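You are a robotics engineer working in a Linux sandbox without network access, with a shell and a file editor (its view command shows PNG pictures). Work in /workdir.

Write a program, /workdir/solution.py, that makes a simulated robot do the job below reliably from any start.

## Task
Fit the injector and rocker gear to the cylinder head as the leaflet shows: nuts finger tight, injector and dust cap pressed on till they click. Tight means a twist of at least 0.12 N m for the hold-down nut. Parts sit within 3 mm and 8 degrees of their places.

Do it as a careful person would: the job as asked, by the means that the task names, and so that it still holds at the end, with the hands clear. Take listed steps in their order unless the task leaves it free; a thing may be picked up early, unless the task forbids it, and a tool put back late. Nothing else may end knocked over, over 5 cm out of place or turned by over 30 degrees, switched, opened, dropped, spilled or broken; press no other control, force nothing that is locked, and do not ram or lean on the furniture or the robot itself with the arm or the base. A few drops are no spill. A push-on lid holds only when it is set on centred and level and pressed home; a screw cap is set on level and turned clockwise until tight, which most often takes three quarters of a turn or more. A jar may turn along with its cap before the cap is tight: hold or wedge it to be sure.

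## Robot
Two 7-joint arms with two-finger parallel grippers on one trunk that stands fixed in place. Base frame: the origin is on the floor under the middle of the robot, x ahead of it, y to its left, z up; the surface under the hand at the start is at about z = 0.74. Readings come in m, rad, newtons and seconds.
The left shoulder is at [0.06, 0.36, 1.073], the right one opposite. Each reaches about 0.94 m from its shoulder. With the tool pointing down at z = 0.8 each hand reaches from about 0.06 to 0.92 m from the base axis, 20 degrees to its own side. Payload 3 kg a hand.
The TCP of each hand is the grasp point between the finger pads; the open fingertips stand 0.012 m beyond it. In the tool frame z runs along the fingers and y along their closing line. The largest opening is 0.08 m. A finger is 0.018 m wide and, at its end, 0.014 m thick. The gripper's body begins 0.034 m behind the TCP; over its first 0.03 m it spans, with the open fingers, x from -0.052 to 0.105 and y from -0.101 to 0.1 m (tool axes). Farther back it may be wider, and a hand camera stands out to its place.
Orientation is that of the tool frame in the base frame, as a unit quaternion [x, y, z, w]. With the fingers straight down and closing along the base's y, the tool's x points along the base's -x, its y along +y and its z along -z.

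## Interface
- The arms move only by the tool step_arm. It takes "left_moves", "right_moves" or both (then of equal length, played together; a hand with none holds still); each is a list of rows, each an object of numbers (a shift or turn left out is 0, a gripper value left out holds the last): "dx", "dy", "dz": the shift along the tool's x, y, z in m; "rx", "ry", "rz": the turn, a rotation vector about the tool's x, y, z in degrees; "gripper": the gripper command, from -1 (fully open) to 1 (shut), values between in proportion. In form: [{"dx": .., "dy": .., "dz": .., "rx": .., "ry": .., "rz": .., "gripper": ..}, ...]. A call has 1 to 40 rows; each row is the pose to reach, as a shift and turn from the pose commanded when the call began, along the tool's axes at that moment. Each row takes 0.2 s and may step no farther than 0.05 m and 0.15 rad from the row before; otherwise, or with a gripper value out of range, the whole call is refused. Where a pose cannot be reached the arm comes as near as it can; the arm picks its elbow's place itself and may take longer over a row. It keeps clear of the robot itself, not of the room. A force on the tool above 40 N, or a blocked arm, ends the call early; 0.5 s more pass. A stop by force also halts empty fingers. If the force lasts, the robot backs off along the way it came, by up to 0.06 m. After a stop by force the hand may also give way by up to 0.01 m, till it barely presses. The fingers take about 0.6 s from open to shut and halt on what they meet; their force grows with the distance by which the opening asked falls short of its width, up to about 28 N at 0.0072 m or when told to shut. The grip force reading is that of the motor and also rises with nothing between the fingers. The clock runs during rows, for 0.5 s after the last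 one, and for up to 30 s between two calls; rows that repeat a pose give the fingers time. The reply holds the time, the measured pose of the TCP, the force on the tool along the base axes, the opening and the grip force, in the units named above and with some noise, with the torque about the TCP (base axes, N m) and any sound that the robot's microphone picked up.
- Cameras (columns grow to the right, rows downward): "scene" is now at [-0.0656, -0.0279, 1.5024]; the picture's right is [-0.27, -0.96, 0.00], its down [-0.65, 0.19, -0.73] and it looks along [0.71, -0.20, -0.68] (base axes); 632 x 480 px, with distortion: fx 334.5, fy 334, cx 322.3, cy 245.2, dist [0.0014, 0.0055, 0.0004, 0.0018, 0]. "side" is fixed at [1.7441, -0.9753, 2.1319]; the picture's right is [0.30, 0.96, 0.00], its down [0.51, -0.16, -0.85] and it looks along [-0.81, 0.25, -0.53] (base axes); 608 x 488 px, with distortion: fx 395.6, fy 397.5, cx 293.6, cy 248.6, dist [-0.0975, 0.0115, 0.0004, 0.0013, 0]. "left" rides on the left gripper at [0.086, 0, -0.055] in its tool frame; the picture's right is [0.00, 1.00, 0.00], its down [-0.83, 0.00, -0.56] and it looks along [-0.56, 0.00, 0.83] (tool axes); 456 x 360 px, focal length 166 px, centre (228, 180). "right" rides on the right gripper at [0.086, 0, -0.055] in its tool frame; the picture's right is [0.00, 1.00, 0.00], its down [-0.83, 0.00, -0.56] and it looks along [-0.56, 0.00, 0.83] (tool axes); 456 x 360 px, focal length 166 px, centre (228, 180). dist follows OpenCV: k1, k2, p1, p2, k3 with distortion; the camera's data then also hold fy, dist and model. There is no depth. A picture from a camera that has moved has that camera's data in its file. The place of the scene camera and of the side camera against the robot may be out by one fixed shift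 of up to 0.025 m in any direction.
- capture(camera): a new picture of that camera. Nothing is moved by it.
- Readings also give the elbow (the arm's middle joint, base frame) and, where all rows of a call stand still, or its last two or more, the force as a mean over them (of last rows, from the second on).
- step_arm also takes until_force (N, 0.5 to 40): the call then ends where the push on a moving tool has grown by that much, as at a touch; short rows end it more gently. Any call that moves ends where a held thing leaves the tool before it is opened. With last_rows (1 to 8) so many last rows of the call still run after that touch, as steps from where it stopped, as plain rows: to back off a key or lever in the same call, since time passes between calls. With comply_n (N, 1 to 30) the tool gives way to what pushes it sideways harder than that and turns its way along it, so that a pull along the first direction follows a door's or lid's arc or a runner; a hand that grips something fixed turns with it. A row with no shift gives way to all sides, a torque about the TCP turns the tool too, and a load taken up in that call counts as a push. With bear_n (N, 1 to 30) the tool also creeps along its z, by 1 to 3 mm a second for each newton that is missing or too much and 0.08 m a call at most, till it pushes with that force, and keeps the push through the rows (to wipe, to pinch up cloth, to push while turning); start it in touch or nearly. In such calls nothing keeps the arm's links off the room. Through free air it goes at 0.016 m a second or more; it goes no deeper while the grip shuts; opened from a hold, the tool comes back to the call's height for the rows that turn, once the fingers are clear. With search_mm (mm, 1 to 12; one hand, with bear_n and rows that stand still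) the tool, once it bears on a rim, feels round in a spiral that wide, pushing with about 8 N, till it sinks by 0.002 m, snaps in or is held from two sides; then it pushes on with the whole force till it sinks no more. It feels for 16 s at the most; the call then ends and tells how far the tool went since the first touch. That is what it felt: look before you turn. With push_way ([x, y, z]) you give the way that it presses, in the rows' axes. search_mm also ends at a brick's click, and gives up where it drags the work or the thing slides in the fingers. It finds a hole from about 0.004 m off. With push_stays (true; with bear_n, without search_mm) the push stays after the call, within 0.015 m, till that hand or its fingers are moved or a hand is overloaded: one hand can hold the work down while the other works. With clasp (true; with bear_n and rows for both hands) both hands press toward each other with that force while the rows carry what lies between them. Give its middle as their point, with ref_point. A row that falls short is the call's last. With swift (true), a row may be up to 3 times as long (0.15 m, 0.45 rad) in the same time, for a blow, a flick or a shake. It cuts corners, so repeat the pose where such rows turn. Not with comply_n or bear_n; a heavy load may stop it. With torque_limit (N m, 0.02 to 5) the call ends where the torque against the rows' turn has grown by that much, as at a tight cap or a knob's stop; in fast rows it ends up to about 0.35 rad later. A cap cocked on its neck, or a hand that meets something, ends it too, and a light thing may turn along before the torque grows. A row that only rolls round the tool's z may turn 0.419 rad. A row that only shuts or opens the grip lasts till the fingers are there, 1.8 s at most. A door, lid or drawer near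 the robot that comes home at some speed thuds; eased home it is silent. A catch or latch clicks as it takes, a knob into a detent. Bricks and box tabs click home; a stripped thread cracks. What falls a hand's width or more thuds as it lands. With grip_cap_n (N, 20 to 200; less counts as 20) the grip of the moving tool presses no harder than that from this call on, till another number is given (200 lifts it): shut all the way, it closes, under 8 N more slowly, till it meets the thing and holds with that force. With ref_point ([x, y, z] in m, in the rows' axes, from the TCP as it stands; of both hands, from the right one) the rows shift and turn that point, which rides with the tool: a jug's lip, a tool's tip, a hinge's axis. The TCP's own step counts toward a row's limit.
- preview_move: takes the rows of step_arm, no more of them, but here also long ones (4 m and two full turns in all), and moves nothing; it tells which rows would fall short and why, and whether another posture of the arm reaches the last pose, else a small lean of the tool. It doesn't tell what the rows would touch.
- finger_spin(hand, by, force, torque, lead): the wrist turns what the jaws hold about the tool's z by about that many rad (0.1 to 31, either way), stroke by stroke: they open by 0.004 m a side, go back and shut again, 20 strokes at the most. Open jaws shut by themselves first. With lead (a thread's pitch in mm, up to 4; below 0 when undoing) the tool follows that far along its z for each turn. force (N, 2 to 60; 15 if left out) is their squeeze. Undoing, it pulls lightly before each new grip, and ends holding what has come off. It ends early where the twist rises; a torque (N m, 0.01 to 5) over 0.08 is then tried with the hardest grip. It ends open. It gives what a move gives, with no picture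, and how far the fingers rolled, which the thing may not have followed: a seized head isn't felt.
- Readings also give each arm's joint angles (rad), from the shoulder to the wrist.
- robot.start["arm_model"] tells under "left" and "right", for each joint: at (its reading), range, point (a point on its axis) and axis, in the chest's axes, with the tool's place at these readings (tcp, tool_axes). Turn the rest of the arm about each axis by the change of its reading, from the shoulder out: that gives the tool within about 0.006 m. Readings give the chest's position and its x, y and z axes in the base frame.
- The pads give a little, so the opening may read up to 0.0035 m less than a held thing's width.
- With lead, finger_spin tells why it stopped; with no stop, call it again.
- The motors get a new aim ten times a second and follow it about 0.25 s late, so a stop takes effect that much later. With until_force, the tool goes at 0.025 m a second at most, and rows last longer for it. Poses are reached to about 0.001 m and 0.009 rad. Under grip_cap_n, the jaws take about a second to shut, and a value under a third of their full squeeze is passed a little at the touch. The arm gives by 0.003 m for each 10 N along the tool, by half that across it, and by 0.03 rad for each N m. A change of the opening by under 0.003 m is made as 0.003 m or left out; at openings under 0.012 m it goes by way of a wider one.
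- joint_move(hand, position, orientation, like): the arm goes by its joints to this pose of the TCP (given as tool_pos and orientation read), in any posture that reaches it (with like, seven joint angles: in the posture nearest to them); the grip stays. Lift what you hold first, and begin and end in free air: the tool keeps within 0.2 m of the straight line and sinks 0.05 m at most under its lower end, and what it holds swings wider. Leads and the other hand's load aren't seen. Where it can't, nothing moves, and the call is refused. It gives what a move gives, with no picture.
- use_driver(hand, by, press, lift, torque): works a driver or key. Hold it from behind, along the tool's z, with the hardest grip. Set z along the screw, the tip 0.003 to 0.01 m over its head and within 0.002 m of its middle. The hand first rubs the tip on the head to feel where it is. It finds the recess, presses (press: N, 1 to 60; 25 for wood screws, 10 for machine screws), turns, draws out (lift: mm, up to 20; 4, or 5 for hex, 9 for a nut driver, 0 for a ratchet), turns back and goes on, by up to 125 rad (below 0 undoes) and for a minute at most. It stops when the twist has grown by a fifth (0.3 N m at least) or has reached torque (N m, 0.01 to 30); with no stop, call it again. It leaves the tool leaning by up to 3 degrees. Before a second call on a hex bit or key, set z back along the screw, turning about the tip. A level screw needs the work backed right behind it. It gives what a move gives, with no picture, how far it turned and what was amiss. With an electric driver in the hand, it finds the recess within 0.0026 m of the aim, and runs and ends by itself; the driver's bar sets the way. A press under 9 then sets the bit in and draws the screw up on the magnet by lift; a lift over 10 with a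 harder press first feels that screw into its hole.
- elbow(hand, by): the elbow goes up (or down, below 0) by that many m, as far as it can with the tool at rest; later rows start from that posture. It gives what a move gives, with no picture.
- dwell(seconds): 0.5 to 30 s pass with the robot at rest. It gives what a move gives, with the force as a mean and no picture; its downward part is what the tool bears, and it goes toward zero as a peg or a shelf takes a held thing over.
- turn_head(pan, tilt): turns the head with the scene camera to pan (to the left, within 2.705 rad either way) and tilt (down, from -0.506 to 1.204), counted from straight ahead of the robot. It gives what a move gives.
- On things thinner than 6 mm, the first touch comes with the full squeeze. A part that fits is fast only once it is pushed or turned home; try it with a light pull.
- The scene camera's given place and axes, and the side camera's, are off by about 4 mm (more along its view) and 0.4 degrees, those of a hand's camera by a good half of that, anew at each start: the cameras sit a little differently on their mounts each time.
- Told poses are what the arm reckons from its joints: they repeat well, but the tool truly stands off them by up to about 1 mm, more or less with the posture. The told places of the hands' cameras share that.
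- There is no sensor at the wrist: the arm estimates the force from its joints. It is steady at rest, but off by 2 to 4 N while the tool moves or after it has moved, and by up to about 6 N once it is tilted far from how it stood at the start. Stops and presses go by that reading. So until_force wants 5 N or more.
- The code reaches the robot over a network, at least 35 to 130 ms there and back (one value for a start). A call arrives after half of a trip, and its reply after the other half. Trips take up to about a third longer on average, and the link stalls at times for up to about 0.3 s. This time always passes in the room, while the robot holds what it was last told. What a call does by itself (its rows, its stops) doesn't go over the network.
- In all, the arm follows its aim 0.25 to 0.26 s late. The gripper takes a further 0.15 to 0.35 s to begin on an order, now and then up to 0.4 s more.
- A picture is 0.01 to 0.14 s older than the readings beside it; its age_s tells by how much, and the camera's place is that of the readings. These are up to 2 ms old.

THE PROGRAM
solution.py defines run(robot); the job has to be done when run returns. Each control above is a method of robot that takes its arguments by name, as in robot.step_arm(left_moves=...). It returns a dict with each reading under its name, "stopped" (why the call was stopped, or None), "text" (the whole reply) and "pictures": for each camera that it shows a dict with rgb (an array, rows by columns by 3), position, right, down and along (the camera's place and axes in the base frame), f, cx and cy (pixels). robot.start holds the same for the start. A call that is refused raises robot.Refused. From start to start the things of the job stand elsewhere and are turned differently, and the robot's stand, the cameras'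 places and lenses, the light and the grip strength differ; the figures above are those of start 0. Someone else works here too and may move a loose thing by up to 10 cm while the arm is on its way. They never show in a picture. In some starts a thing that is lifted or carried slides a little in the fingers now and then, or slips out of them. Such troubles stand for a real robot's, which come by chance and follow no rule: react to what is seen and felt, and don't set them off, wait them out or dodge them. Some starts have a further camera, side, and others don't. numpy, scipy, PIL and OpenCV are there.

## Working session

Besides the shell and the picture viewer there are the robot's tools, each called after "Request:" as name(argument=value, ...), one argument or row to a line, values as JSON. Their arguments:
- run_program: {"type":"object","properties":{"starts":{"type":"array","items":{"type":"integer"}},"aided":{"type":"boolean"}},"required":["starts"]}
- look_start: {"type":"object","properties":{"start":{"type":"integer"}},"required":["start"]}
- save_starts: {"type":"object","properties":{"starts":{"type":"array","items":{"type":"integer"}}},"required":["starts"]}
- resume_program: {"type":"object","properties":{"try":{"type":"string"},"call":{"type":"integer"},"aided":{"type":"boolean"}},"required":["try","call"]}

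Start 0 reads:
time: 0.0
left_tool_pos: [0.6566, 0.1498, 1.1602]
left_orientation: [0.0, 1.0, 0.0, 0.0]
left_wrist_force: [0.0, 0.0, 0.0]
left_ft_torque: [0.0, 0.0, 0.0]
left_width: 0.0801
left_grasp_force: 0.1
left_joint angles: [0.257, 0.229, 0.094, 1.541, -0.021, 1.374, 0.353]
left_elbow: [0.2051, 0.314, 1.362]
right_tool_pos: [0.4643, -0.3035, 1.078]
right_orientation: [-0.001, 1.0, 0.0, 0.0]
right_wrist_force: [0.0, 0.0, 0.0]
right_ft_torque: [0.0, 0.0, 0.0]
right_width: 0.0801
right_grasp_force: 0.2
right_joint angles: [0.049, -0.433, 0.084, 2.496, 0.038, 1.079, 0.105]
right_elbow: [0.0021, -0.3559, 1.3941]
chest position: [-0.0, -0.0001, 1.0729]
chest axes: [[1.0, 0.0004, 0.0], [-0.0004, 1.0, 0.0], [0.0, 0.0, 1.0]]
head pan, tilt: [-0.278, 0.747]
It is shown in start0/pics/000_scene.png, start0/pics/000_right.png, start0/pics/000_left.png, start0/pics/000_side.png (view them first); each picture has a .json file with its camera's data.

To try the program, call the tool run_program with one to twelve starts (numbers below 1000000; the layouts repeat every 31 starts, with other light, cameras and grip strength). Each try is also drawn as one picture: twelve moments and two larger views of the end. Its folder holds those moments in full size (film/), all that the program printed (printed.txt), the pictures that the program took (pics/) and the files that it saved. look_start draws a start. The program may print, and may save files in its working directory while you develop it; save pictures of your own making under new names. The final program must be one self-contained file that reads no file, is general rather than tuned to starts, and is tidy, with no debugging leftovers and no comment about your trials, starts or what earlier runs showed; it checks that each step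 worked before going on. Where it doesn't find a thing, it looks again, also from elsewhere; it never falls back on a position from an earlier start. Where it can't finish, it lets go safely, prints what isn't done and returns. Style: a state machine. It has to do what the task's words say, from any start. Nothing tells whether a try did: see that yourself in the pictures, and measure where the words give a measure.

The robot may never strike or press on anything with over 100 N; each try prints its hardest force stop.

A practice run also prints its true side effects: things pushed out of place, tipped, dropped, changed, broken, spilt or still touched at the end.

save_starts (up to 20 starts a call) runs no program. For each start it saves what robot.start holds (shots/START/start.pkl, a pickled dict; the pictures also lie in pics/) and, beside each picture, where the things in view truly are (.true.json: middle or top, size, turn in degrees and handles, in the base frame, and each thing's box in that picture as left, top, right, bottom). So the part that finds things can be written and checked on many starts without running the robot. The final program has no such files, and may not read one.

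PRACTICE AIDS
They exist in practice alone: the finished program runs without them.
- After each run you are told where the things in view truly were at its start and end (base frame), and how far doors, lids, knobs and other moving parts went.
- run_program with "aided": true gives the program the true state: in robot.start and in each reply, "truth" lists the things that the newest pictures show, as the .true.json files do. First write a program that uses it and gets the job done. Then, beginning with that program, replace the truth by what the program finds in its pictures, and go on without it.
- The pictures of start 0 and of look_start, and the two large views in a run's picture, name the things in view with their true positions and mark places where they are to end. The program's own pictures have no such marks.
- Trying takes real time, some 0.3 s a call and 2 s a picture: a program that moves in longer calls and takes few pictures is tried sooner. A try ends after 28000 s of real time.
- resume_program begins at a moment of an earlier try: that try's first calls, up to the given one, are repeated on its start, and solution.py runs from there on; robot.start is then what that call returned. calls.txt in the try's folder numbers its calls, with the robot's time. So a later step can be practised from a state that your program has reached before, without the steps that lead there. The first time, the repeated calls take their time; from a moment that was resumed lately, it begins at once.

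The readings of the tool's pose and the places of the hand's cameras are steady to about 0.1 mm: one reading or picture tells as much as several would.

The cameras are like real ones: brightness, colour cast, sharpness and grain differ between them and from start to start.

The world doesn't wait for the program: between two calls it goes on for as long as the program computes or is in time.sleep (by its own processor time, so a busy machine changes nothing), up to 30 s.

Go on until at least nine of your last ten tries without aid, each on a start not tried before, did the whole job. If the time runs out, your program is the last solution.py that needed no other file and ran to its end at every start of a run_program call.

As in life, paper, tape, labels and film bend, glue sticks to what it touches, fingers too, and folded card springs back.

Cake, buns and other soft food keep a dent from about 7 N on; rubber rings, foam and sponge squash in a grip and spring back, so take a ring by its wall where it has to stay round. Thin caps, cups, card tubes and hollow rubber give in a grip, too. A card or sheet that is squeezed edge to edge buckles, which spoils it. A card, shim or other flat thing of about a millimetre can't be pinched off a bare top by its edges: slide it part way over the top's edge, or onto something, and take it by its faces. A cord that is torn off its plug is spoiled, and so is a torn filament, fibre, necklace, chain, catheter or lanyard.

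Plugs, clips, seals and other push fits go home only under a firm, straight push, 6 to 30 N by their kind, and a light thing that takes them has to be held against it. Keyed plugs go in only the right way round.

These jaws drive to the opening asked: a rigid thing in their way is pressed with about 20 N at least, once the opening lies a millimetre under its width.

```bash
cd /workdir; ls -laR . | head -60; nproc; free -g; python3 -c "import cv2, numpy, scipy; print(cv2.__version__, numpy.__version__, scipy.__version__)"
```

```text
.:
total 16
drwxr-xr-x  4 agent agent 4096 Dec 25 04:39 .
drwxr-xr-x 22 root  root  4096 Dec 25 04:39 ..
drwxr-xr-x  2 agent agent 4096 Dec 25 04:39 pics
drwxr-xr-x  3 agent agent 4096 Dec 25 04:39 start0

./pics:
total 8
drwxr-xr-x 2 agent agent 4096 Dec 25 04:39 .
drwxr-xr-x 4 agent agent 4096 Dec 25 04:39 ..

./start0:
total 12
drwxr-xr-x 3 agent agent 4096 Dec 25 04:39 .
drwxr-xr-x 4 agent agent 4096 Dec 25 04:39 ..
drwxr-xr-x 2 agent agent 4096 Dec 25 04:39 pics

./start0/pics:
total 1448
drwxr-xr-x 2 agent agent   4096 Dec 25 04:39 .
drwxr-xr-x 3 agent agent   4096 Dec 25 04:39 ..
-rw-r--r-- 1 agent agent    196 Jan  1  1970 000_left.json
-rw-r--r-- 1 agent agent 283961 Jan  1  1970 000_left.png
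-rw-r--r-- 1 agent agent    198 Jan  1  1970 000_right.json
-rw-r--r-- 1 agent agent 241117 Jan  1  1970 000_right.png
-rw-r--r-- 1 agent agent    277 Jan  1  1970 000_scene.json
-rw-r--r-- 1 agent agent 455274 Jan  1  1970 000_scene.png
-rw-r--r-- 1 agent agent    276 Jan  1  1970 000_side.json
-rw-r--r-- 1 agent agent 470455 Jan  1  1970 000_side.png
2
               total        used        free      shared  buff/cache   available
Mem:               3           0           3           0           0           3
Swap:              0           0           0
4.12.0 2.3.5 1.16.1
```

View /workdir/start0/pics/000_scene.png

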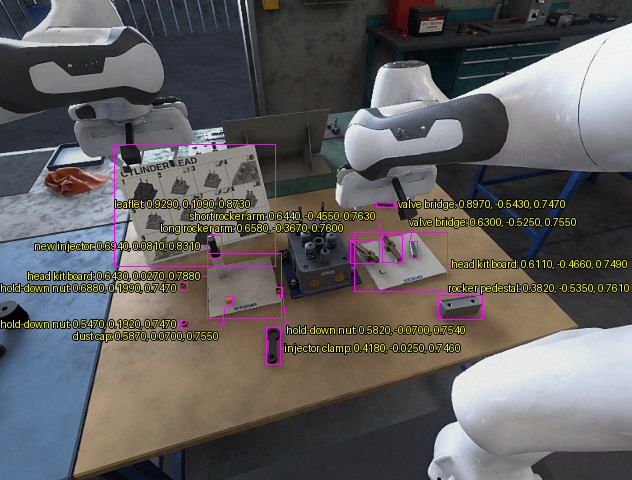

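View /workdir/start0/pics/000_right.png

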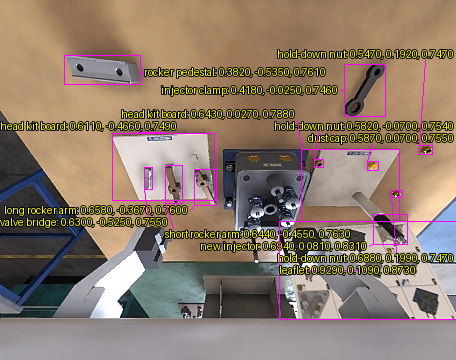

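View /workdir/start0/pics/000_left.png

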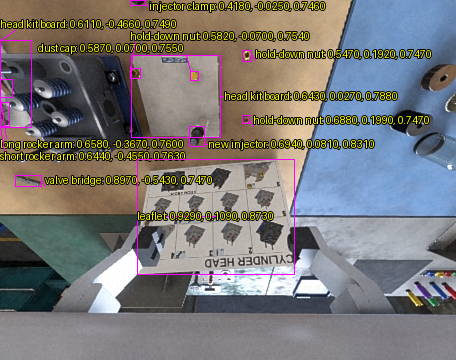

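View /workdir/start0/pics/000_side.png

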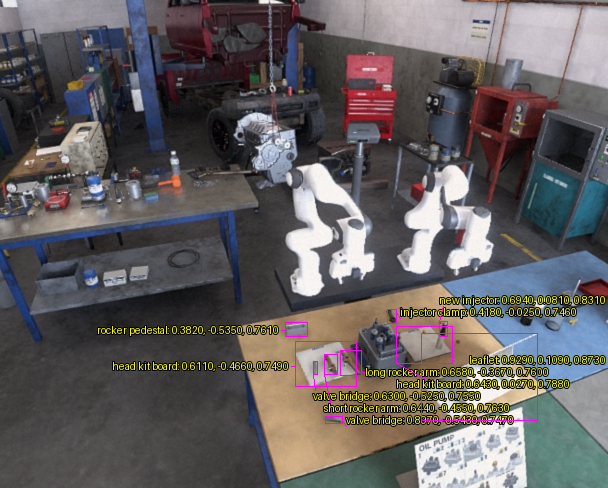

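Request:
save_starts(
  starts=[0,1,2,3,4,5,6,7,8,9,10,11,12,13,14,15,16,17,18,19],
)

```text
shots/0: start.pkl, pics/000_scene.true.json, pics/000_right.true.json, pics/000_left.true.json, pics/000_side.true.json
shots/1: start.pkl, pics/000_scene.true.json, pics/000_right.true.json, pics/000_left.true.json, pics/000_side.true.json
shots/2: start.pkl, pics/000_scene.true.json, pics/000_right.true.json, pics/000_left.true.json, pics/000_side.true.json
shots/3: start.pkl, pics/000_scene.true.json, pics/000_right.true.json, pics/000_left.true.json, pics/000_side.true.json
shots/4: start.pkl, pics/000_scene.true.json, pics/000_right.true.json, pics/000_left.true.json, pics/000_side.true.json
shots/5: start.pkl, pics/000_scene.true.json, pics/000_right.true.json, pics/000_left.true.json, pics/000_side.true.json
shots/6: start.pkl, pics/000_scene.true.json, pics/000_right.true.json, pics/000_left.true.json
shots/7: start.pkl, pics/000_scene.true.json, pics/000_right.true.json, pics/000_left.true.json, pics/000_side.true.json
shots/8: start.pkl, pics/000_scene.true.json, pics/000_right.true.json, pics/000_left.true.json, pics/000_side.true.json
shots/9: start.pkl, pics/000_scene.true.json, pics/000_right.true.json, pics/000_left.true.json, pics/000_side.true.json
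shots/10: start.pkl, pics/000_scene.true.json, pics/000_right.true.json, pics/000_left.true.json, pics/000_side.true.json
shots/11: start.pkl, pics/000_scene.true.json, pics/000_right.true.json, pics/000_left.true.json, pics/000_side.true.json
shots/12: start.pkl, pics/000_scene.true.json, pics/000_right.true.json, pics/000_left.true.json, pics/000_side.true.json
shots/13: start.pkl, pics/000_scene.true.json, pics/000_right.true.json, pics/000_left.true.json, pics/000_side.true.json
shots/14: start.pkl, pics/000_scene.true.json, pics/000_right.true.json, pics/000_left.true.json, pics/000_side.true.json
shots/15: start.pkl, pics/000_scene.true.json, pics/000_right.true.json, pics/000_left.true.json, pics/000_side.true.json
shots/16: start.pkl, pics/000_scene.true.json, pics/000_right.true.json, pics/000_left.true.json, pics/000_side.true.json
shots/17: start.pkl, pics/000_scene.true.json, pics/000_right.true.json, pics/000_left.true.json, pics/000_side.true.json
shots/18: start.pkl, pics/000_scene.true.json, pics/000_right.true.json, pics/000_left.true.json, pics/000_side.true.json
shots/19: start.pkl, pics/000_scene.true.json, pics/000_right.true.json, pics/000_left.true.json, pics/000_side.true.json
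```

```bash
cd /workdir; cat start0/pics/*.json; ls -R shots | head -40
```

```text
{"position": [0.5708, 0.1491, 1.2136], "right": [-0.0014, 1.0, -0.0007], "down": [0.8272, 0.0016, 0.5618], "along": [0.5618, 0.0002, -0.8272], "f": 165.6, "cx": 228.0, "cy": 180.0, "age_s": 0.033}{"position": [0.3776, -0.3031, 1.1322], "right": [-0.0016, 1.0, -0.0011], "down": [0.8274, 0.0019, 0.5618], "along": [0.5618, -0.0001, -0.8274], "f": 165.6, "cx": 228.0, "cy": 180.0, "age_s": 0.042}{"position": [-0.0656, -0.0279, 1.5024], "right": [-0.2729, -0.962, 0.0], "down": [-0.6536, 0.1854, -0.7338], "along": [0.7059, -0.2002, -0.6794], "f": 334.5, "cx": 322.3, "cy": 245.2, "fy": 334.0, "dist": [0.0014, 0.0055, 0.0004, 0.0018, 0], "model": "radial", "age_s": 0.022}{"position": [1.7441, -0.9753, 2.1319], "right": [0.2951, 0.9555, 0.0], "down": [0.5066, -0.1564, -0.8479], "along": [-0.8101, 0.2502, -0.5302], "f": 395.6, "cx": 293.6, "cy": 248.6, "fy": 397.5, "dist": [-0.0975, 0.0115, 0.0004, 0.0013, 0], "model": "radial", "age_s": 0.116}shots:
0
1
10
11
12
13
14
15
16
17
18
19
2
3
4
5
6
7
8
9

shots/0:
pics
start.pkl

shots/0/pics:
000_left.json
000_left.png
000_left.true.json
000_right.json
000_right.png
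000_right.true.json
000_scene.json
000_scene.png
000_scene.true.json
000_side.json
000_side.png
000_side.true.json
```

Request:
save_starts(
  starts=[20,21,22,23,24,25,26,27,28,29,30],
)

```text
shots/20: start.pkl, pics/000_scene.true.json, pics/000_right.true.json, pics/000_left.true.json, pics/000_side.true.json
shots/21: start.pkl, pics/000_scene.true.json, pics/000_right.true.json, pics/000_left.true.json
shots/22: start.pkl, pics/000_scene.true.json, pics/000_right.true.json, pics/000_left.true.json, pics/000_side.true.json
shots/23: start.pkl, pics/000_scene.true.json, pics/000_right.true.json, pics/000_left.true.json, pics/000_side.true.json
shots/24: start.pkl, pics/000_scene.true.json, pics/000_right.true.json, pics/000_left.true.json, pics/000_side.true.json
shots/25: start.pkl, pics/000_scene.true.json, pics/000_right.true.json, pics/000_left.true.json, pics/000_side.true.json
shots/26: start.pkl, pics/000_scene.true.json, pics/000_right.true.json, pics/000_left.true.json, pics/000_side.true.json
shots/27: start.pkl, pics/000_scene.true.json, pics/000_right.true.json, pics/000_left.true.json, pics/000_side.true.json
shots/28: start.pkl, pics/000_scene.true.json, pics/000_right.true.json, pics/000_left.true.json, pics/000_side.true.json
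shots/29: start.pkl, pics/000_scene.true.json, pics/000_right.true.json, pics/000_left.true.json, pics/000_side.true.json
shots/30: start.pkl, pics/000_scene.true.json, pics/000_right.true.json, pics/000_left.true.json, pics/000_side.true.json
```

```bash
cd /workdir; cat shots/0/pics/000_scene.true.json; echo; python3 -c "
import pickle
d=pickle.load(open('shots/0/start.pkl','rb'))
for k,v in d.items():
    if k=='pictures':
        for c,p in v.items(): print(c,{kk:(vv if kk!='rgb' else vv.shape) for kk,vv in p.items()})
    else: print(k,':',v)
"
```

```text
{"time_s": 0.0, "things": [{"name": "injector clamp", "centre": [0.418, -0.025, 0.746], "size": [0.035, 0.096, 0.012], "yaw": -102.0, "tilt": 0, "foot_top_z": [0.74, 0.752], "box": [266, 327, 280, 364]}, {"name": "valve bridge", "centre": [0.897, -0.543, 0.747], "size": [0.015, 0.068, 0.014], "yaw": 156.0, "tilt": 0, "foot_top_z": [0.74, 0.754], "box": [376, 202, 394, 207]}, {"name": "long rocker arm", "centre": [0.658, -0.367, 0.76], "size": [0.033, 0.137, 0.03], "yaw": 105.0, "tilt": 11, "foot_top_z": [0.733, 0.787], "box": [350, 240, 379, 263]}, {"name": "valve bridge", "centre": [0.63, -0.525, 0.755], "size": [0.015, 0.068, 0.014], "yaw": 73.0, "tilt": 0, "foot_top_z": [0.748, 0.762], "box": [409, 241, 417, 258]}, {"name": "short rocker arm", "centre": [0.644, -0.455, 0.763], "size": [0.033, 0.113, 0.03], "yaw": -88.0, "tilt": 0, "foot_top_z": [0.748, 0.778], "box": [382, 235, 402, 262]}, {"name": "rocker pedestal", "centre": [0.382, -0.535, 0.761], "size": [0.104, 0.033, 0.043], "yaw": 85.0, "tilt": 0, "foot_top_z": [0.74, 0.783], "box": [438, 295, 482, 319]}, {"name": "new injector", "centre": [0.694, 0.081, 0.831], "size": [0.027, 0.027, 0.158], "yaw": -90.0, "tilt": 0, "foot_top_z": [0.752, 0.909], "box":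 [207, 235, 221, 258]}, {"name": "dust cap", "centre": [0.587, 0.07, 0.755], "size": [0.018, 0.018, 0.015], "yaw": -174.0, "tilt": 0, "foot_top_z": [0.748, 0.763], "box": [225, 296, 232, 304]}, {"name": "hold-down nut", "centre": [0.688, 0.199, 0.747], "size": [0.02, 0.02, 0.013], "yaw": -164.0, "tilt": 0, "foot_top_z": [0.74, 0.753], "box": [179, 282, 187, 290]}, {"name": "hold-down nut", "centre": [0.582, -0.07, 0.754], "size": [0.02, 0.02, 0.013], "yaw": -115.0, "tilt": 0, "foot_top_z": [0.748, 0.761], "box": [275, 287, 282, 295]}, {"name": "hold-down nut", "centre": [0.547, 0.192, 0.747], "size": [0.02, 0.02, 0.013], "yaw": -171.0, "tilt": 0, "foot_top_z": [0.74, 0.753], "box": [180, 320, 189, 328]}, {"name": "head kit board", "centre": [0.611, -0.466, 0.749], "size": [0.23, 0.2, 0.018], "yaw": -88.0, "tilt": 0, "foot_top_z": [0.74, 0.758], "box": [354, 232, 447, 291]}, {"name": "head kit board", "centre": [0.643, 0.027, 0.788], "size": [0.2, 0.19, 0.096], "yaw": -90.0, "tilt": 0, "foot_top_z": [0.74, 0.836], "box": [207, 253, 281, 318]}, {"name": "leaflet", "centre": [0.929, 0.109, 0.873], "size": [0.42, 0.193, 0.265], "yaw": -84.0, "tilt": 0, "foot_top_z": [0.74, 1.005], "box": [114, 144, 275, 266]}]}
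stopped : None
text : time: 0.0
left_tool_pos: [0.6566, 0.1498, 1.1602]
left_orientation: [0.0, 1.0, 0.0, 0.0]
left_wrist_force: [0.0, 0.0, 0.0]
left_ft_torque: [0.0, 0.0, 0.0]
left_width: 0.0801
left_grasp_force: 0.1
left_joint angles: [0.257, 0.229, 0.094, 1.541, -0.021, 1.374, 0.353]
left_elbow: [0.2051, 0.314, 1.362]
right_tool_pos: [0.4643, -0.3035, 1.078]
right_orientation: [-0.001, 1.0, 0.0, 0.0]
right_wrist_force: [0.0, 0.0, 0.0]
right_ft_torque: [0.0, 0.0, 0.0]
right_width: 0.0801
right_grasp_force: 0.2
right_joint angles: [0.049, -0.433, 0.084, 2.496, 0.038, 1.079, 0.105]
right_elbow: [0.0021, -0.3559, 1.3941]
chest position: [-0.0, -0.0001, 1.0729]
chest axes: [[1.0, 0.0004, 0.0], [-0.0004, 1.0, 0.0], [0.0, 0.0, 1.0]]
head pan, tilt: [-0.278, 0.747]
time : 0.0
left_tool_pos : [0.6566, 0.1498, 1.1602]
left_orientation : [0.0, 1.0, 0.0, 0.0]
left_wrist_force : [0.0, 0.0, 0.0]
left_ft_torque : [0.0, 0.0, 0.0]
left_width : 0.0801
left_grasp_force : 0.1
left_joint angles : [0.257, 0.229, 0.094, 1.541, -0.021, 1.374, 0.353]
left_elbow : [0.2051, 0.314, 1.362]
right_tool_pos : [0.4643, -0.3035, 1.078]
right_orientation : [-0.001, 1.0, 0.0, 0.0]
right_wrist_force : [0.0, 0.0, 0.0]
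right_ft_torque : [0.0, 0.0, 0.0]
right_width : 0.0801
right_grasp_force : 0.2
right_joint angles : [0.049, -0.433, 0.084, 2.496, 0.038, 1.079, 0.105]
right_elbow : [0.0021, -0.3559, 1.3941]
chest position : [-0.0, -0.0001, 1.0729]
chest axes : [[1.0, 0.0004, 0.0], [-0.0004, 1.0, 0.0], [0.0, 0.0, 1.0]]
head pan, tilt : [-0.278, 0.747]
scene {'position': array([-0.0656, -0.0279,  1.5024]), 'right': array([-0.2729, -0.962 ,  0.    ]), 'down': array([-0.6536,  0.1854, -0.7338]), 'along': array([ 0.7059, -0.2002, -0.6794]), 'f': 334.5, 'cx': 322.3, 'cy': 245.2, 'fy': 334.0, 'dist': array([0.0014, 0.0055, 0.0004, 0.0018, 0.    ]), 'model': 'radial', 'age_s': 0.022, 'rgb': (480, 632, 3)}
right {'position': array([ 0.3776, -0.3031,  1.1322]), 'right': array([-0.0016,  1.    , -0.0011]), 'down': array([0.8274, 0.0019, 0.5618]), 'along': array([ 5.618e-01, -1.000e-04, -8.274e-01]), 'f': 165.6, 'cx': 228.0, 'cy': 180.0, 'age_s': 0.042, 'rgb': (360, 456, 3)}
left {'position': array([0.5708, 0.1491, 1.2136]), 'right': array([-1.4e-03,  1.0e+00, -7.0e-04]), 'down': array([0.8272, 0.0016, 0.5618]), 'along': array([ 5.618e-01,  2.000e-04, -8.272e-01]), 'f': 165.6, 'cx': 228.0, 'cy': 180.0, 'age_s': 0.033, 'rgb': (360, 456, 3)}
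side {'position': array([ 1.7441, -0.9753,  2.1319]), 'right': array([0.2951, 0.9555, 0.    ]), 'down': array([ 0.5066, -0.1564, -0.8479]), 'along': array([-0.8101,  0.2502, -0.5302]), 'f': 395.6, 'cx': 293.6, 'cy': 248.6, 'fy': 397.5, 'dist': array([-0.0975,  0.0115,  0.0004,  0.0013,  0.    ]), 'model': 'radial', 'age_s': 0.116, 'rgb': (488, 608, 3)}
arm_model : {'left': {'at': [0.25656, 0.22951, 0.09442, 1.54043, -0.02164, 1.37288, 0.35308], 'range': [[-2.86234, 2.86234], [-1.72788, 1.72788], [-2.86234, 2.86234], [0.10472, 3.03687], [-2.86234, 2.86234], [-0.57596, 3.12414], [-3.64774, 2.07694]], 'point': [[0.06, 0.36, 0.0], [0.06, 0.36, 0.0], [0.1295, 0.3418, 0.3077], [0.2049, 0.3139, 0.289], [0.5741, 0.1799, 0.2943], [0.5741, 0.1799, 0.2943], [0.6566, 0.1495, 0.1873]], 'axis': [[0.0, 0.0, -1.0], [0.2538, 0.9673, 0.0], [-0.22, 0.0577, -0.9738], [0.3414, 0.9397, -0.0214], [-0.9201, 0.3388, 0.1968], [0.3455, 0.9384, -0.0002], [0.0003, 0.0, 1.0]], 'slides': [False, False, False, False, False, False, False], 'tcp': [0.6566, 0.1495, 0.0873], 'tool_axes': [[-1.0, -0.0004, 0.0003], [-0.0004, 1.0, 0.0], [-0.0003, 0.0, -1.0]]}, 'right': {'at': [0.04939, -0.43214, 0.08308, 2.4953, 0.03927, 1.07792, 0.10559], 'range': [[-2.86234, 2.86234], [-1.72788, 1.72788], [-2.86234, 2.86234], [0.10472, 3.03687], [-2.86234, 2.86234], [-0.57596, 3.12414], [-3.64774, 2.07694]], 'point': [[0.06, -0.36, 0.0], [0.06, -0.36, 0.0], [-0.0722, -0.3665, 0.2869], [0.002, -0.356, 0.3214], [0.3768, -0.3128, 0.2121], [0.3768, -0.3128, 0.2121], [0.4643, -0.3035, 0.1051]], 'axis': [[0.0, 0.0, 1.0], [-0.0493, 0.9988, 0.0], [-0.4183, -0.0207, 0.9081], [-0.1244, 0.9916, -0.0347], [0.8758, 0.0933, -0.4736], [-0.106, 0.9944, -0.0002], [-0.0004, -0.0003, -1.0]], 'slides': [False, False, False, False, False, False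, False], 'tcp': [0.4642, -0.3036, 0.0051], 'tool_axes': [[-1.0, -0.0006, 0.0004], [-0.0006, 1.0, -0.0003], [-0.0004, -0.0003, -1.0]]}}
```

```bash
cd /workdir; mkdir -p dev view; cat > dev/truth_all.py <<'E'
import json,glob,pickle
for s in range(31):
    T={}
    for f in glob.glob(f'shots/{s}/pics/*.true.json'):
        for t in json.load(open(f))['things']:
            T[(t['name'],tuple(t['centre']))]=t
    d=pickle.load(open(f'shots/{s}/start.pkl','rb'))
    print('==',s,d['left_tool_pos'],d['right_tool_pos'],d['chest position'],d['head pan, tilt'],{c:(p['rgb'].shape[:2],p['f']) for c,p in d['pictures'].items()})
    if s<6:
      for k in sorted(T):
        t=T[k]; print('   ',t['name'],t['centre'],t['size'],t['yaw'],t['tilt'],t['foot_top_z'])
E
python3 dev/truth_all.py
python3 - <<'E'
from PIL import Image
im=Image.open('/workdir/shots/0/pics/000_scene.png').crop((100,130,500,380)).resize((1600,1000),Image.LANCZOS); im.save('/workdir/view/a.png')
E
```

```text
== 0 [0.6566, 0.1498, 1.1602] [0.4643, -0.3035, 1.078] [-0.0, -0.0001, 1.0729] [-0.278, 0.747] {'scene': ((480, 632), 334.5), 'right': ((360, 456), 165.6), 'left': ((360, 456), 165.6), 'side': ((488, 608), 395.6)}
    dust cap [0.587, 0.07, 0.755] [0.018, 0.018, 0.015] -174.0 0 [0.748, 0.763]
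    head kit board [0.611, -0.466, 0.749] [0.23, 0.2, 0.018] -88.0 0 [0.74, 0.758]
    head kit board [0.643, 0.027, 0.788] [0.2, 0.19, 0.096] -90.0 0 [0.74, 0.836]
    hold-down nut [0.547, 0.192, 0.747] [0.02, 0.02, 0.013] -171.0 0 [0.74, 0.753]
    hold-down nut [0.582, -0.07, 0.754] [0.02, 0.02, 0.013] -115.0 0 [0.748, 0.761]
    hold-down nut [0.688, 0.199, 0.747] [0.02, 0.02, 0.013] -164.0 0 [0.74, 0.753]
    injector clamp [0.418, -0.025, 0.746] [0.035, 0.096, 0.012] -102.0 0 [0.74, 0.752]
    leaflet [0.929, 0.109, 0.873] [0.42, 0.193, 0.265] -84.0 0 [0.74, 1.005]
    long rocker arm [0.658, -0.367, 0.76] [0.033, 0.137, 0.03] 105.0 11 [0.733, 0.787]
    new injector [0.694, 0.081, 0.831] [0.027, 0.027, 0.158] -90.0 0 [0.752, 0.909]
    rocker pedestal [0.382, -0.535, 0.761] [0.104, 0.033, 0.043] 85.0 0 [0.74, 0.783]
    short rocker arm [0.644, -0.455, 0.763] [0.033, 0.113, 0.03] -88.0 0 [0.748, 0.778]
    valve bridge [0.63, -0.525, 0.755] [0.015, 0.068, 0.014] 73.0 0 [0.748, 0.762]
    valve bridge [0.897, -0.543, 0.747] [0.015, 0.068, 0.014] 156.0 0 [0.74, 0.754]
== 1 [0.567, 0.2333, 1.1163] [0.5631, -0.1965, 1.1545] [-0.0, 0.0001, 1.073] [0.01, 0.817] {'scene': ((480, 632), 333.6), 'right': ((360, 456), 165.6), 'left': ((360, 456), 165.6), 'side': ((488, 608), 340.9)}
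    dust cap [0.627, 0.318, 0.748] [0.018, 0.018, 0.015] -5.0 0 [0.74, 0.755]
    head kit board [0.69, 0.19, 0.788] [0.2, 0.19, 0.096] -90.0 0 [0.74, 0.836]
    head kit board [0.695, -0.325, 0.749] [0.23, 0.2, 0.018] -90.0 0 [0.74, 0.758]
    hold-down nut [0.604, 0.368, 0.747] [0.02, 0.02, 0.013] 31.0 0 [0.74, 0.753]
    hold-down nut [0.622, 0.193, 0.754] [0.02, 0.02, 0.013] 41.0 0 [0.748, 0.761]
    hold-down nut [0.873, 0.047, 0.747] [0.02, 0.02, 0.013] -162.0 0 [0.74, 0.753]
    injector clamp [0.475, 0.036, 0.746] [0.035, 0.096, 0.012] 37.0 0 [0.74, 0.752]
    long rocker arm [0.82, -0.226, 0.758] [0.033, 0.137, 0.03] 130.0 12 [0.731, 0.786]
    new injector [0.74, 0.245, 0.831] [0.027, 0.027, 0.158] -90.0 0 [0.752, 0.909]
    rocker pedestal [0.454, -0.316, 0.761] [0.104, 0.033, 0.043] 75.0 0 [0.74, 0.783]
    short rocker arm [0.489, -0.148, 0.755] [0.033, 0.113, 0.03] 148.0 0 [0.74, 0.77]
    valve bridge [0.821, -0.413, 0.751] [0.015, 0.068, 0.014] 110.0 8 [0.74, 0.763]
    valve bridge [0.846, -0.343, 0.747] [0.015, 0.068, 0.014] 95.0 0 [0.74, 0.754]
== 2 [0.5681, 0.1793, 1.1782] [0.4953, -0.184, 1.1705] [-0.0, -0.0, 1.073] [-0.099, 0.806] {'scene': ((480, 632), 310.1), 'right': ((360, 456), 165.6), 'left': ((360, 456), 165.6), 'side': ((488, 608), 285.4)}
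    dust cap [0.678, 0.352, 0.748] [0.018, 0.018, 0.015] -44.0 0 [0.74, 0.755]
    head kit board [0.69, 0.19, 0.788] [0.2, 0.19, 0.096] -90.0 0 [0.74, 0.836]
    hold-down nut [0.608, 0.165, 0.754] [0.02, 0.02, 0.013] -38.0 0 [0.748, 0.761]
    hold-down nut [0.812, 0.096, 0.747] [0.02, 0.02, 0.013] 42.0 0 [0.74, 0.753]
    hold-down nut [0.816, 0.188, 0.747] [0.02, 0.02, 0.013] -163.0 0 [0.74, 0.753]
    injector clamp [0.505, 0.044, 0.746] [0.035, 0.096, 0.012] -69.0 0 [0.74, 0.752]
    long rocker arm [0.486, -0.262, 0.754] [0.033, 0.137, 0.03] -33.0 5 [0.733, 0.775]
    new injector [0.74, 0.245, 0.831] [0.027, 0.027, 0.158] -90.0 0 [0.752, 0.909]
    rocker pedestal [0.633, -0.377, 0.769] [0.104, 0.033, 0.043] -90.0 0 [0.748, 0.791]
    short rocker arm [0.737, -0.279, 0.763] [0.033, 0.113, 0.03] -109.0 0 [0.748, 0.778]
    valve bridge [0.71, -0.428, 0.755] [0.015, 0.068, 0.014] -112.0 0 [0.748, 0.762]
    valve bridge [0.905, -0.168, 0.747] [0.015, 0.068, 0.014] -154.0 0 [0.74, 0.754]
== 3 [0.5434, 0.321, 1.1542] [0.5014, -0.222, 1.1056] [-0.0001, 0.0001, 1.073] [-0.026, 0.808] {'scene': ((480, 632), 319.2), 'right': ((360, 456), 165.6), 'left': ((360, 456), 165.6), 'side': ((488, 608), 319.3)}
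    dust cap [0.55, 0.185, 0.755] [0.018, 0.018, 0.015] 53.0 0 [0.748, 0.763]
    head kit board [0.646, 0.242, 0.788] [0.2, 0.19, 0.096] -91.0 0 [0.74, 0.836]
    head kit board [0.673, -0.266, 0.749] [0.23, 0.2, 0.018] -92.0 0 [0.74, 0.758]
    hold-down nut [0.437, 0.255, 0.747] [0.02, 0.02, 0.013] 149.0 0 [0.74, 0.753]
    hold-down nut [0.473, 0.086, 0.747] [0.02, 0.02, 0.013] -163.0 0 [0.74, 0.753]
    hold-down nut [0.742, 0.388, 0.747] [0.02, 0.02, 0.013] 93.0 0 [0.74, 0.753]
    injector clamp [0.758, 0.172, 0.751] [0.035, 0.096, 0.012] 44.0 8 [0.739, 0.764]
    long rocker arm [0.742, -0.166, 0.762] [0.033, 0.137, 0.03] -74.0 5 [0.741, 0.783]
    new injector [0.697, 0.296, 0.831] [0.027, 0.027, 0.158] -91.0 0 [0.752, 0.909]
    rocker pedestal [0.539, -0.344, 0.767] [0.104, 0.033, 0.043] -176.0 6 [0.74, 0.793]
    short rocker arm [0.641, -0.304, 0.763] [0.033, 0.113, 0.03] -179.0 0 [0.748, 0.778]
    valve bridge [0.405, -0.175, 0.747] [0.015, 0.068, 0.014] 20.0 0 [0.74, 0.754]
    valve bridge [0.674, -0.471, 0.747] [0.015, 0.068, 0.014] -126.0 0 [0.74, 0.754]
== 4 [0.6285, 0.1912, 1.1554] [0.4719, -0.2514, 1.0862] [-0.0, -0.0, 1.0731] [-0.222, 0.785] {'scene': ((480, 632), 261.4), 'right': ((360, 456), 165.6), 'left': ((360, 456), 165.6), 'side': ((488, 608), 328.3)}
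    dust cap [0.637, 0.104, 0.755] [0.018, 0.018, 0.015] 105.0 0 [0.748, 0.763]
    head kit board [0.671, 0.122, 0.788] [0.2, 0.19, 0.096] -76.0 0 [0.74, 0.836]
    head kit board [0.695, -0.425, 0.749] [0.23, 0.2, 0.018] -90.0 0 [0.74, 0.758]
    hold-down nut [0.552, -0.082, 0.747] [0.02, 0.02, 0.013] -54.0 0 [0.74, 0.753]
    hold-down nut [0.618, 0.22, 0.751] [0.02, 0.02, 0.013] 1.0 33 [0.739, 0.763]
    hold-down nut [0.845, 0.182, 0.747] [0.02, 0.02, 0.013] 104.0 0 [0.74, 0.753]
    injector clamp [0.715, 0.078, 0.754] [0.035, 0.096, 0.012] -145.0 0 [0.748, 0.76]
    long rocker arm [0.738, -0.292, 0.762] [0.033, 0.137, 0.03] -125.0 3 [0.744, 0.78]
    new injector [0.706, 0.187, 0.831] [0.027, 0.027, 0.158] -76.0 0 [0.752, 0.909]
    rocker pedestal [0.624, -0.621, 0.761] [0.104, 0.033, 0.043] 164.0 0 [0.74, 0.783]
    short rocker arm [0.505, -0.322, 0.755] [0.033, 0.113, 0.03] 33.0 0 [0.74, 0.77]
    valve bridge [0.541, -0.479, 0.747] [0.015, 0.068, 0.014] -176.0 0 [0.74, 0.754]
    valve bridge [0.732, -0.405, 0.755] [0.015, 0.068, 0.014] -47.0 0 [0.748, 0.762]
== 5 [0.5337, 0.276, 1.1708] [0.611, -0.2528, 1.0989] [0.0001, 0.0001, 1.0729] [0.009, 0.833] {'scene': ((480, 632), 276.1), 'right': ((360, 456), 165.6), 'left': ((360, 456), 165.6), 'side': ((488, 608), 316.3)}
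    dust cap [0.674, 0.249, 0.755] [0.018, 0.018, 0.015] 144.0 0 [0.748, 0.763]
    head kit board [0.64, 0.24, 0.788] [0.2, 0.19, 0.096] -90.0 0 [0.74, 0.836]
    head kit board [0.645, -0.275, 0.749] [0.23, 0.2, 0.018] -90.0 0 [0.74, 0.758]
    hold-down nut [0.445, 0.084, 0.747] [0.02, 0.02, 0.013] 118.0 0 [0.74, 0.753]
    hold-down nut [0.501, 0.046, 0.747] [0.02, 0.02, 0.013] -67.0 0 [0.74, 0.753]
    hold-down nut [0.678, 0.122, 0.747] [0.02, 0.02, 0.013] 45.0 0 [0.74, 0.753]
    injector clamp [0.684, 0.423, 0.746] [0.035, 0.096, 0.012] -157.0 0 [0.74, 0.752]
    long rocker arm [0.747, -0.458, 0.754] [0.033, 0.137, 0.03] 120.0 5 [0.733, 0.775]
    new injector [0.69, 0.295, 0.831] [0.027, 0.027, 0.158] -90.0 0 [0.752, 0.909]
    rocker pedestal [0.852, -0.335, 0.761] [0.104, 0.033, 0.043] 43.0 0 [0.74, 0.783]
    short rocker arm [0.782, -0.132, 0.755] [0.033, 0.113, 0.03] -91.0 0 [0.74, 0.77]
    valve bridge [0.455, -0.33, 0.747] [0.015, 0.068, 0.014] -57.0 0 [0.74, 0.754]
    valve bridge [0.457, -0.025, 0.747] [0.015, 0.068, 0.014] 153.0 0 [0.74, 0.754]
== 6 [0.567, 0.1662, 1.1255] [0.5024, -0.2641, 1.1614] [0.0001, 0.0, 1.073] [-0.204, 0.813] {'scene': ((480, 632), 281.1), 'right': ((360, 456), 165.6), 'left': ((360, 456), 165.6)}
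== 7 [0.4828, 0.2444, 1.1259] [0.5466, -0.2079, 1.0849] [0.0003, 0.0001, 1.073] [-0.143, 0.846] {'scene': ((480, 632), 279.2), 'right': ((360, 456), 165.6), 'left': ((360, 456), 165.6), 'side': ((488, 608), 341.9)}
== 8 [0.4824, 0.3645, 1.1778] [0.5719, -0.1049, 1.1506] [-0.0001, -0.0001, 1.0732] [0.12, 0.822] {'scene': ((480, 632), 301.4), 'right': ((360, 456), 165.6), 'left': ((360, 456), 165.6), 'side': ((488, 608), 295.8)}
== 9 [0.5489, 0.0937, 1.1091] [0.5081, -0.3155, 1.158] [0.0001, 0.0, 1.0728] [-0.117, 0.845] {'scene': ((480, 632), 311.7), 'right': ((360, 456), 165.6), 'left': ((360, 456), 165.6), 'side': ((488, 608), 313.4)}
== 10 [0.5968, 0.3423, 1.0784] [0.5214, -0.1136, 1.1683] [-0.0001, 0.0, 1.0732] [0.061, 0.887] {'scene': ((480, 632), 249.4), 'right': ((360, 456), 165.6), 'left': ((360, 456), 165.6), 'side': ((488, 608), 340.6)}
== 11 [0.5023, 0.2629, 1.1647] [0.6738, -0.1698, 1.134] [0.0001, 0.0001, 1.073] [0.0, 0.826] {'scene': ((480, 632), 318.7), 'right': ((360, 456), 165.6), 'left': ((360, 456), 165.6), 'side': ((488, 608), 222.3)}
== 12 [0.5691, 0.103, 1.0715] [0.4922, -0.3134, 1.0808] [0.0001, -0.0, 1.0728] [-0.176, 0.796] {'scene': ((480, 632), 334.5), 'right': ((360, 456), 165.6), 'left': ((360, 456), 165.6), 'side': ((488, 608), 301.7)}
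== 13 [0.5918, 0.1346, 1.0749] [0.5311, -0.2761, 1.0888] [0.0001, 0.0001, 1.0729] [-0.302, 0.867] {'scene': ((480, 632), 254.9), 'right': ((360, 456), 165.6), 'left': ((360, 456), 165.6), 'side': ((488, 608), 398.1)}
== 14 [0.5288, 0.0326, 1.1646] [0.38, -0.4643, 1.0998] [0.0001, -0.0001, 1.0729] [-0.401, 0.836] {'scene': ((480, 632), 280.7), 'right': ((360, 456), 165.6), 'left': ((360, 456), 165.6), 'side': ((488, 608), 327.1)}
== 15 [0.52, 0.242, 1.1127] [0.5767, -0.2594, 1.157] [0.0001, 0.0, 1.0729] [-0.11, 0.759] {'scene': ((480, 632), 248.7), 'right': ((360, 456), 165.6), 'left': ((360, 456), 165.6), 'side': ((488, 608), 260.2)}
== 16 [0.4772, 0.2869, 1.1139] [0.5893, -0.1575, 1.1266] [0.0001, -0.0001, 1.0729] [0.002, 0.86] {'scene': ((480, 632), 272.7), 'right': ((360, 456), 165.6), 'left': ((360, 456), 165.6), 'side': ((488, 608), 376.3)}
== 17 [0.4849, -0.0147, 1.1149] [0.42, -0.3631, 1.1118] [-0.0, 0.0001, 1.0729] [-0.417, 0.775] {'scene': ((480, 632), 320.9), 'right': ((360, 456), 165.6), 'left': ((360, 456), 165.6), 'side': ((488, 608), 280.5)}
== 18 [0.5683, 0.2339, 1.0824] [0.5263, -0.1338, 1.1658] [-0.0001, -0.0001, 1.0731] [-0.037, 0.747] {'scene': ((480, 632), 241.2), 'right': ((360, 456), 165.6), 'left': ((360, 456), 165.6), 'side': ((488, 608), 224.5)}
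== 19 [0.6179, 0.1538, 1.1213] [0.607, -0.3112, 1.0971] [-0.0001, 0.0002, 1.0731] [-0.133, 0.81] {'scene': ((480, 632), 318.9), 'right': ((360, 456), 165.6), 'left': ((360, 456), 165.6), 'side': ((488, 608), 223.1)}
== 20 [0.6038, 0.2089, 1.1073] [0.4819, -0.2435, 1.1548] [-0.0001, -0.0001, 1.0729] [-0.119, 0.808] {'scene': ((480, 632), 247.5), 'right': ((360, 456), 165.6), 'left': ((360, 456), 165.6), 'side': ((488, 608), 382.7)}
== 21 [0.5574, 0.2738, 1.0989] [0.565, -0.2934, 1.1225] [0.0001, -0.0001, 1.073] [-0.176, 0.768] {'scene': ((480, 632), 296.6), 'right': ((360, 456), 165.6), 'left': ((360, 456), 165.6)}
== 22 [0.5703, 0.2912, 1.0931] [0.5018, -0.1645, 1.1436] [-0.0, -0.0001, 1.0731] [-0.019, 0.836] {'scene': ((480, 632), 316.9), 'right': ((360, 456), 165.6), 'left': ((360, 456), 165.6), 'side': ((488, 608), 280.5)}
== 23 [0.5052, 0.2474, 1.1377] [0.6157, -0.2283, 1.1783] [0.0, 0.0001, 1.0731] [-0.021, 0.831] {'scene': ((480, 632), 284.4), 'right': ((360, 456), 165.6), 'left': ((360, 456), 165.6), 'side': ((488, 608), 311.9)}
== 24 [0.6395, 0.2317, 1.1505] [0.5406, -0.327, 1.0994] [0.0, -0.0001, 1.0731] [-0.274, 0.827] {'scene': ((480, 632), 313.9), 'right': ((360, 456), 165.6), 'left': ((360, 456), 165.6), 'side': ((488, 608), 300.3)}
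== 25 [0.5552, 0.146, 1.1244] [0.5294, -0.3173, 1.0975] [-0.0, -0.0002, 1.0732] [-0.147, 0.84] {'scene': ((480, 632), 275.4), 'right': ((360, 456), 165.6), 'left': ((360, 456), 165.6), 'side': ((488, 608), 355.1)}
== 26 [0.5036, 0.3196, 1.1578] [0.5319, -0.1218, 1.1434] [-0.0, 0.0, 1.0729] [-0.017, 0.981] {'scene': ((480, 632), 307.0), 'right': ((360, 456), 165.6), 'left': ((360, 456), 165.6), 'side': ((488, 608), 278.4)}
== 27 [0.5201, 0.2541, 1.0944] [0.6657, -0.1501, 1.1452] [0.0001, 0.0001, 1.0731] [0.023, 0.834] {'scene': ((480, 632), 253.5), 'right': ((360, 456), 165.6), 'left': ((360, 456), 165.6), 'side': ((488, 608), 284.5)}
== 28 [0.4504, 0.2795, 1.1045] [0.6524, -0.1848, 1.1653] [-0.0001, -0.0002, 1.073] [-0.171, 0.82] {'scene': ((480, 632), 243.4), 'right': ((360, 456), 165.6), 'left': ((360, 456), 165.6), 'side': ((488, 608), 220.6)}
== 29 [0.5005, 0.2256, 1.1444] [0.5542, -0.1658, 1.1428] [0.0001, 0.0002, 1.073] [-0.031, 0.827] {'scene': ((480, 632), 298.4), 'right': ((360, 456), 165.6), 'left': ((360, 456), 165.6), 'side': ((488, 608), 269.0)}
== 30 [0.5114, 0.1132, 1.1656] [0.5737, -0.2884, 1.1117] [0.0, 0.0, 1.073] [-0.192, 0.834] {'scene': ((480, 632), 273.9), 'right': ((360, 456), 165.6), 'left': ((360, 456), 165.6), 'side': ((488, 608), 271.2)}
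```

View /workdir/view/a.png

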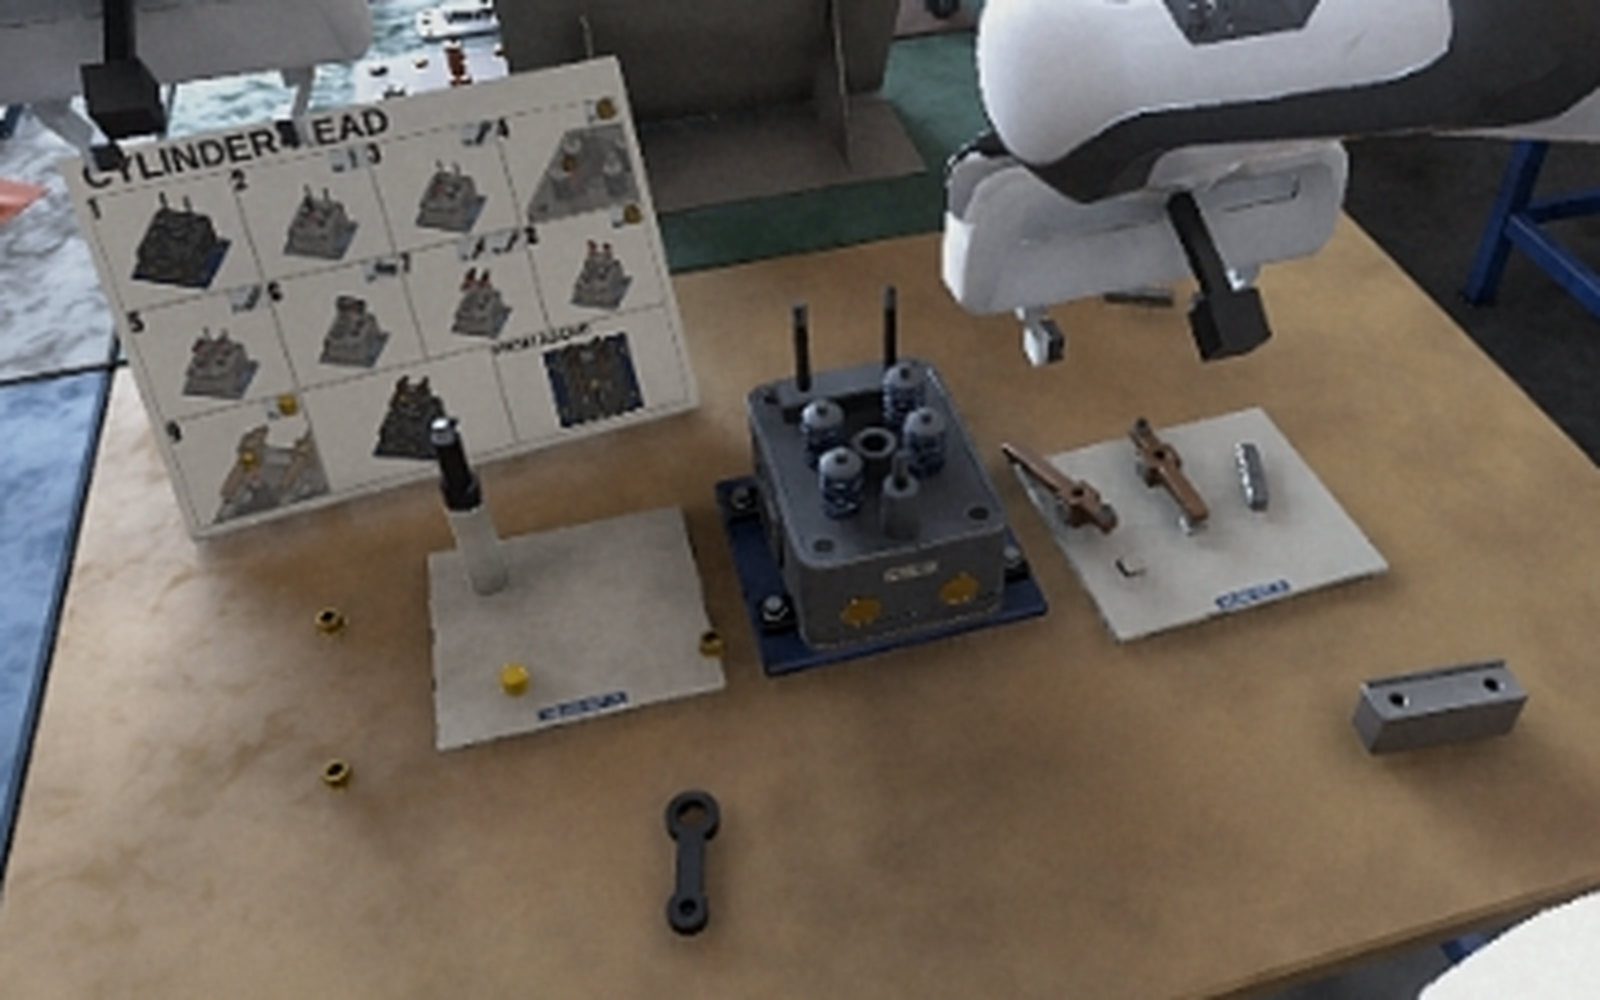

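```bash
cd /workdir; python3 - <<'E'
from PIL import Image, ImageDraw
for k,rng in enumerate([range(1,13),range(13,25)]):
    W=Image.new('RGB',(4*480,3*330))
    for i,s in enumerate(rng):
        im=Image.open(f'shots/{s}/pics/000_scene.png').crop((76,90,556,420))
        ImageDraw.Draw(im).text((5,5),str(s),fill=(255,255,0))
        W.paste(im,((i%4)*480,(i//4)*330))
    W.save(f'view/m{k}.png')
E
```

```text
(no output)
```

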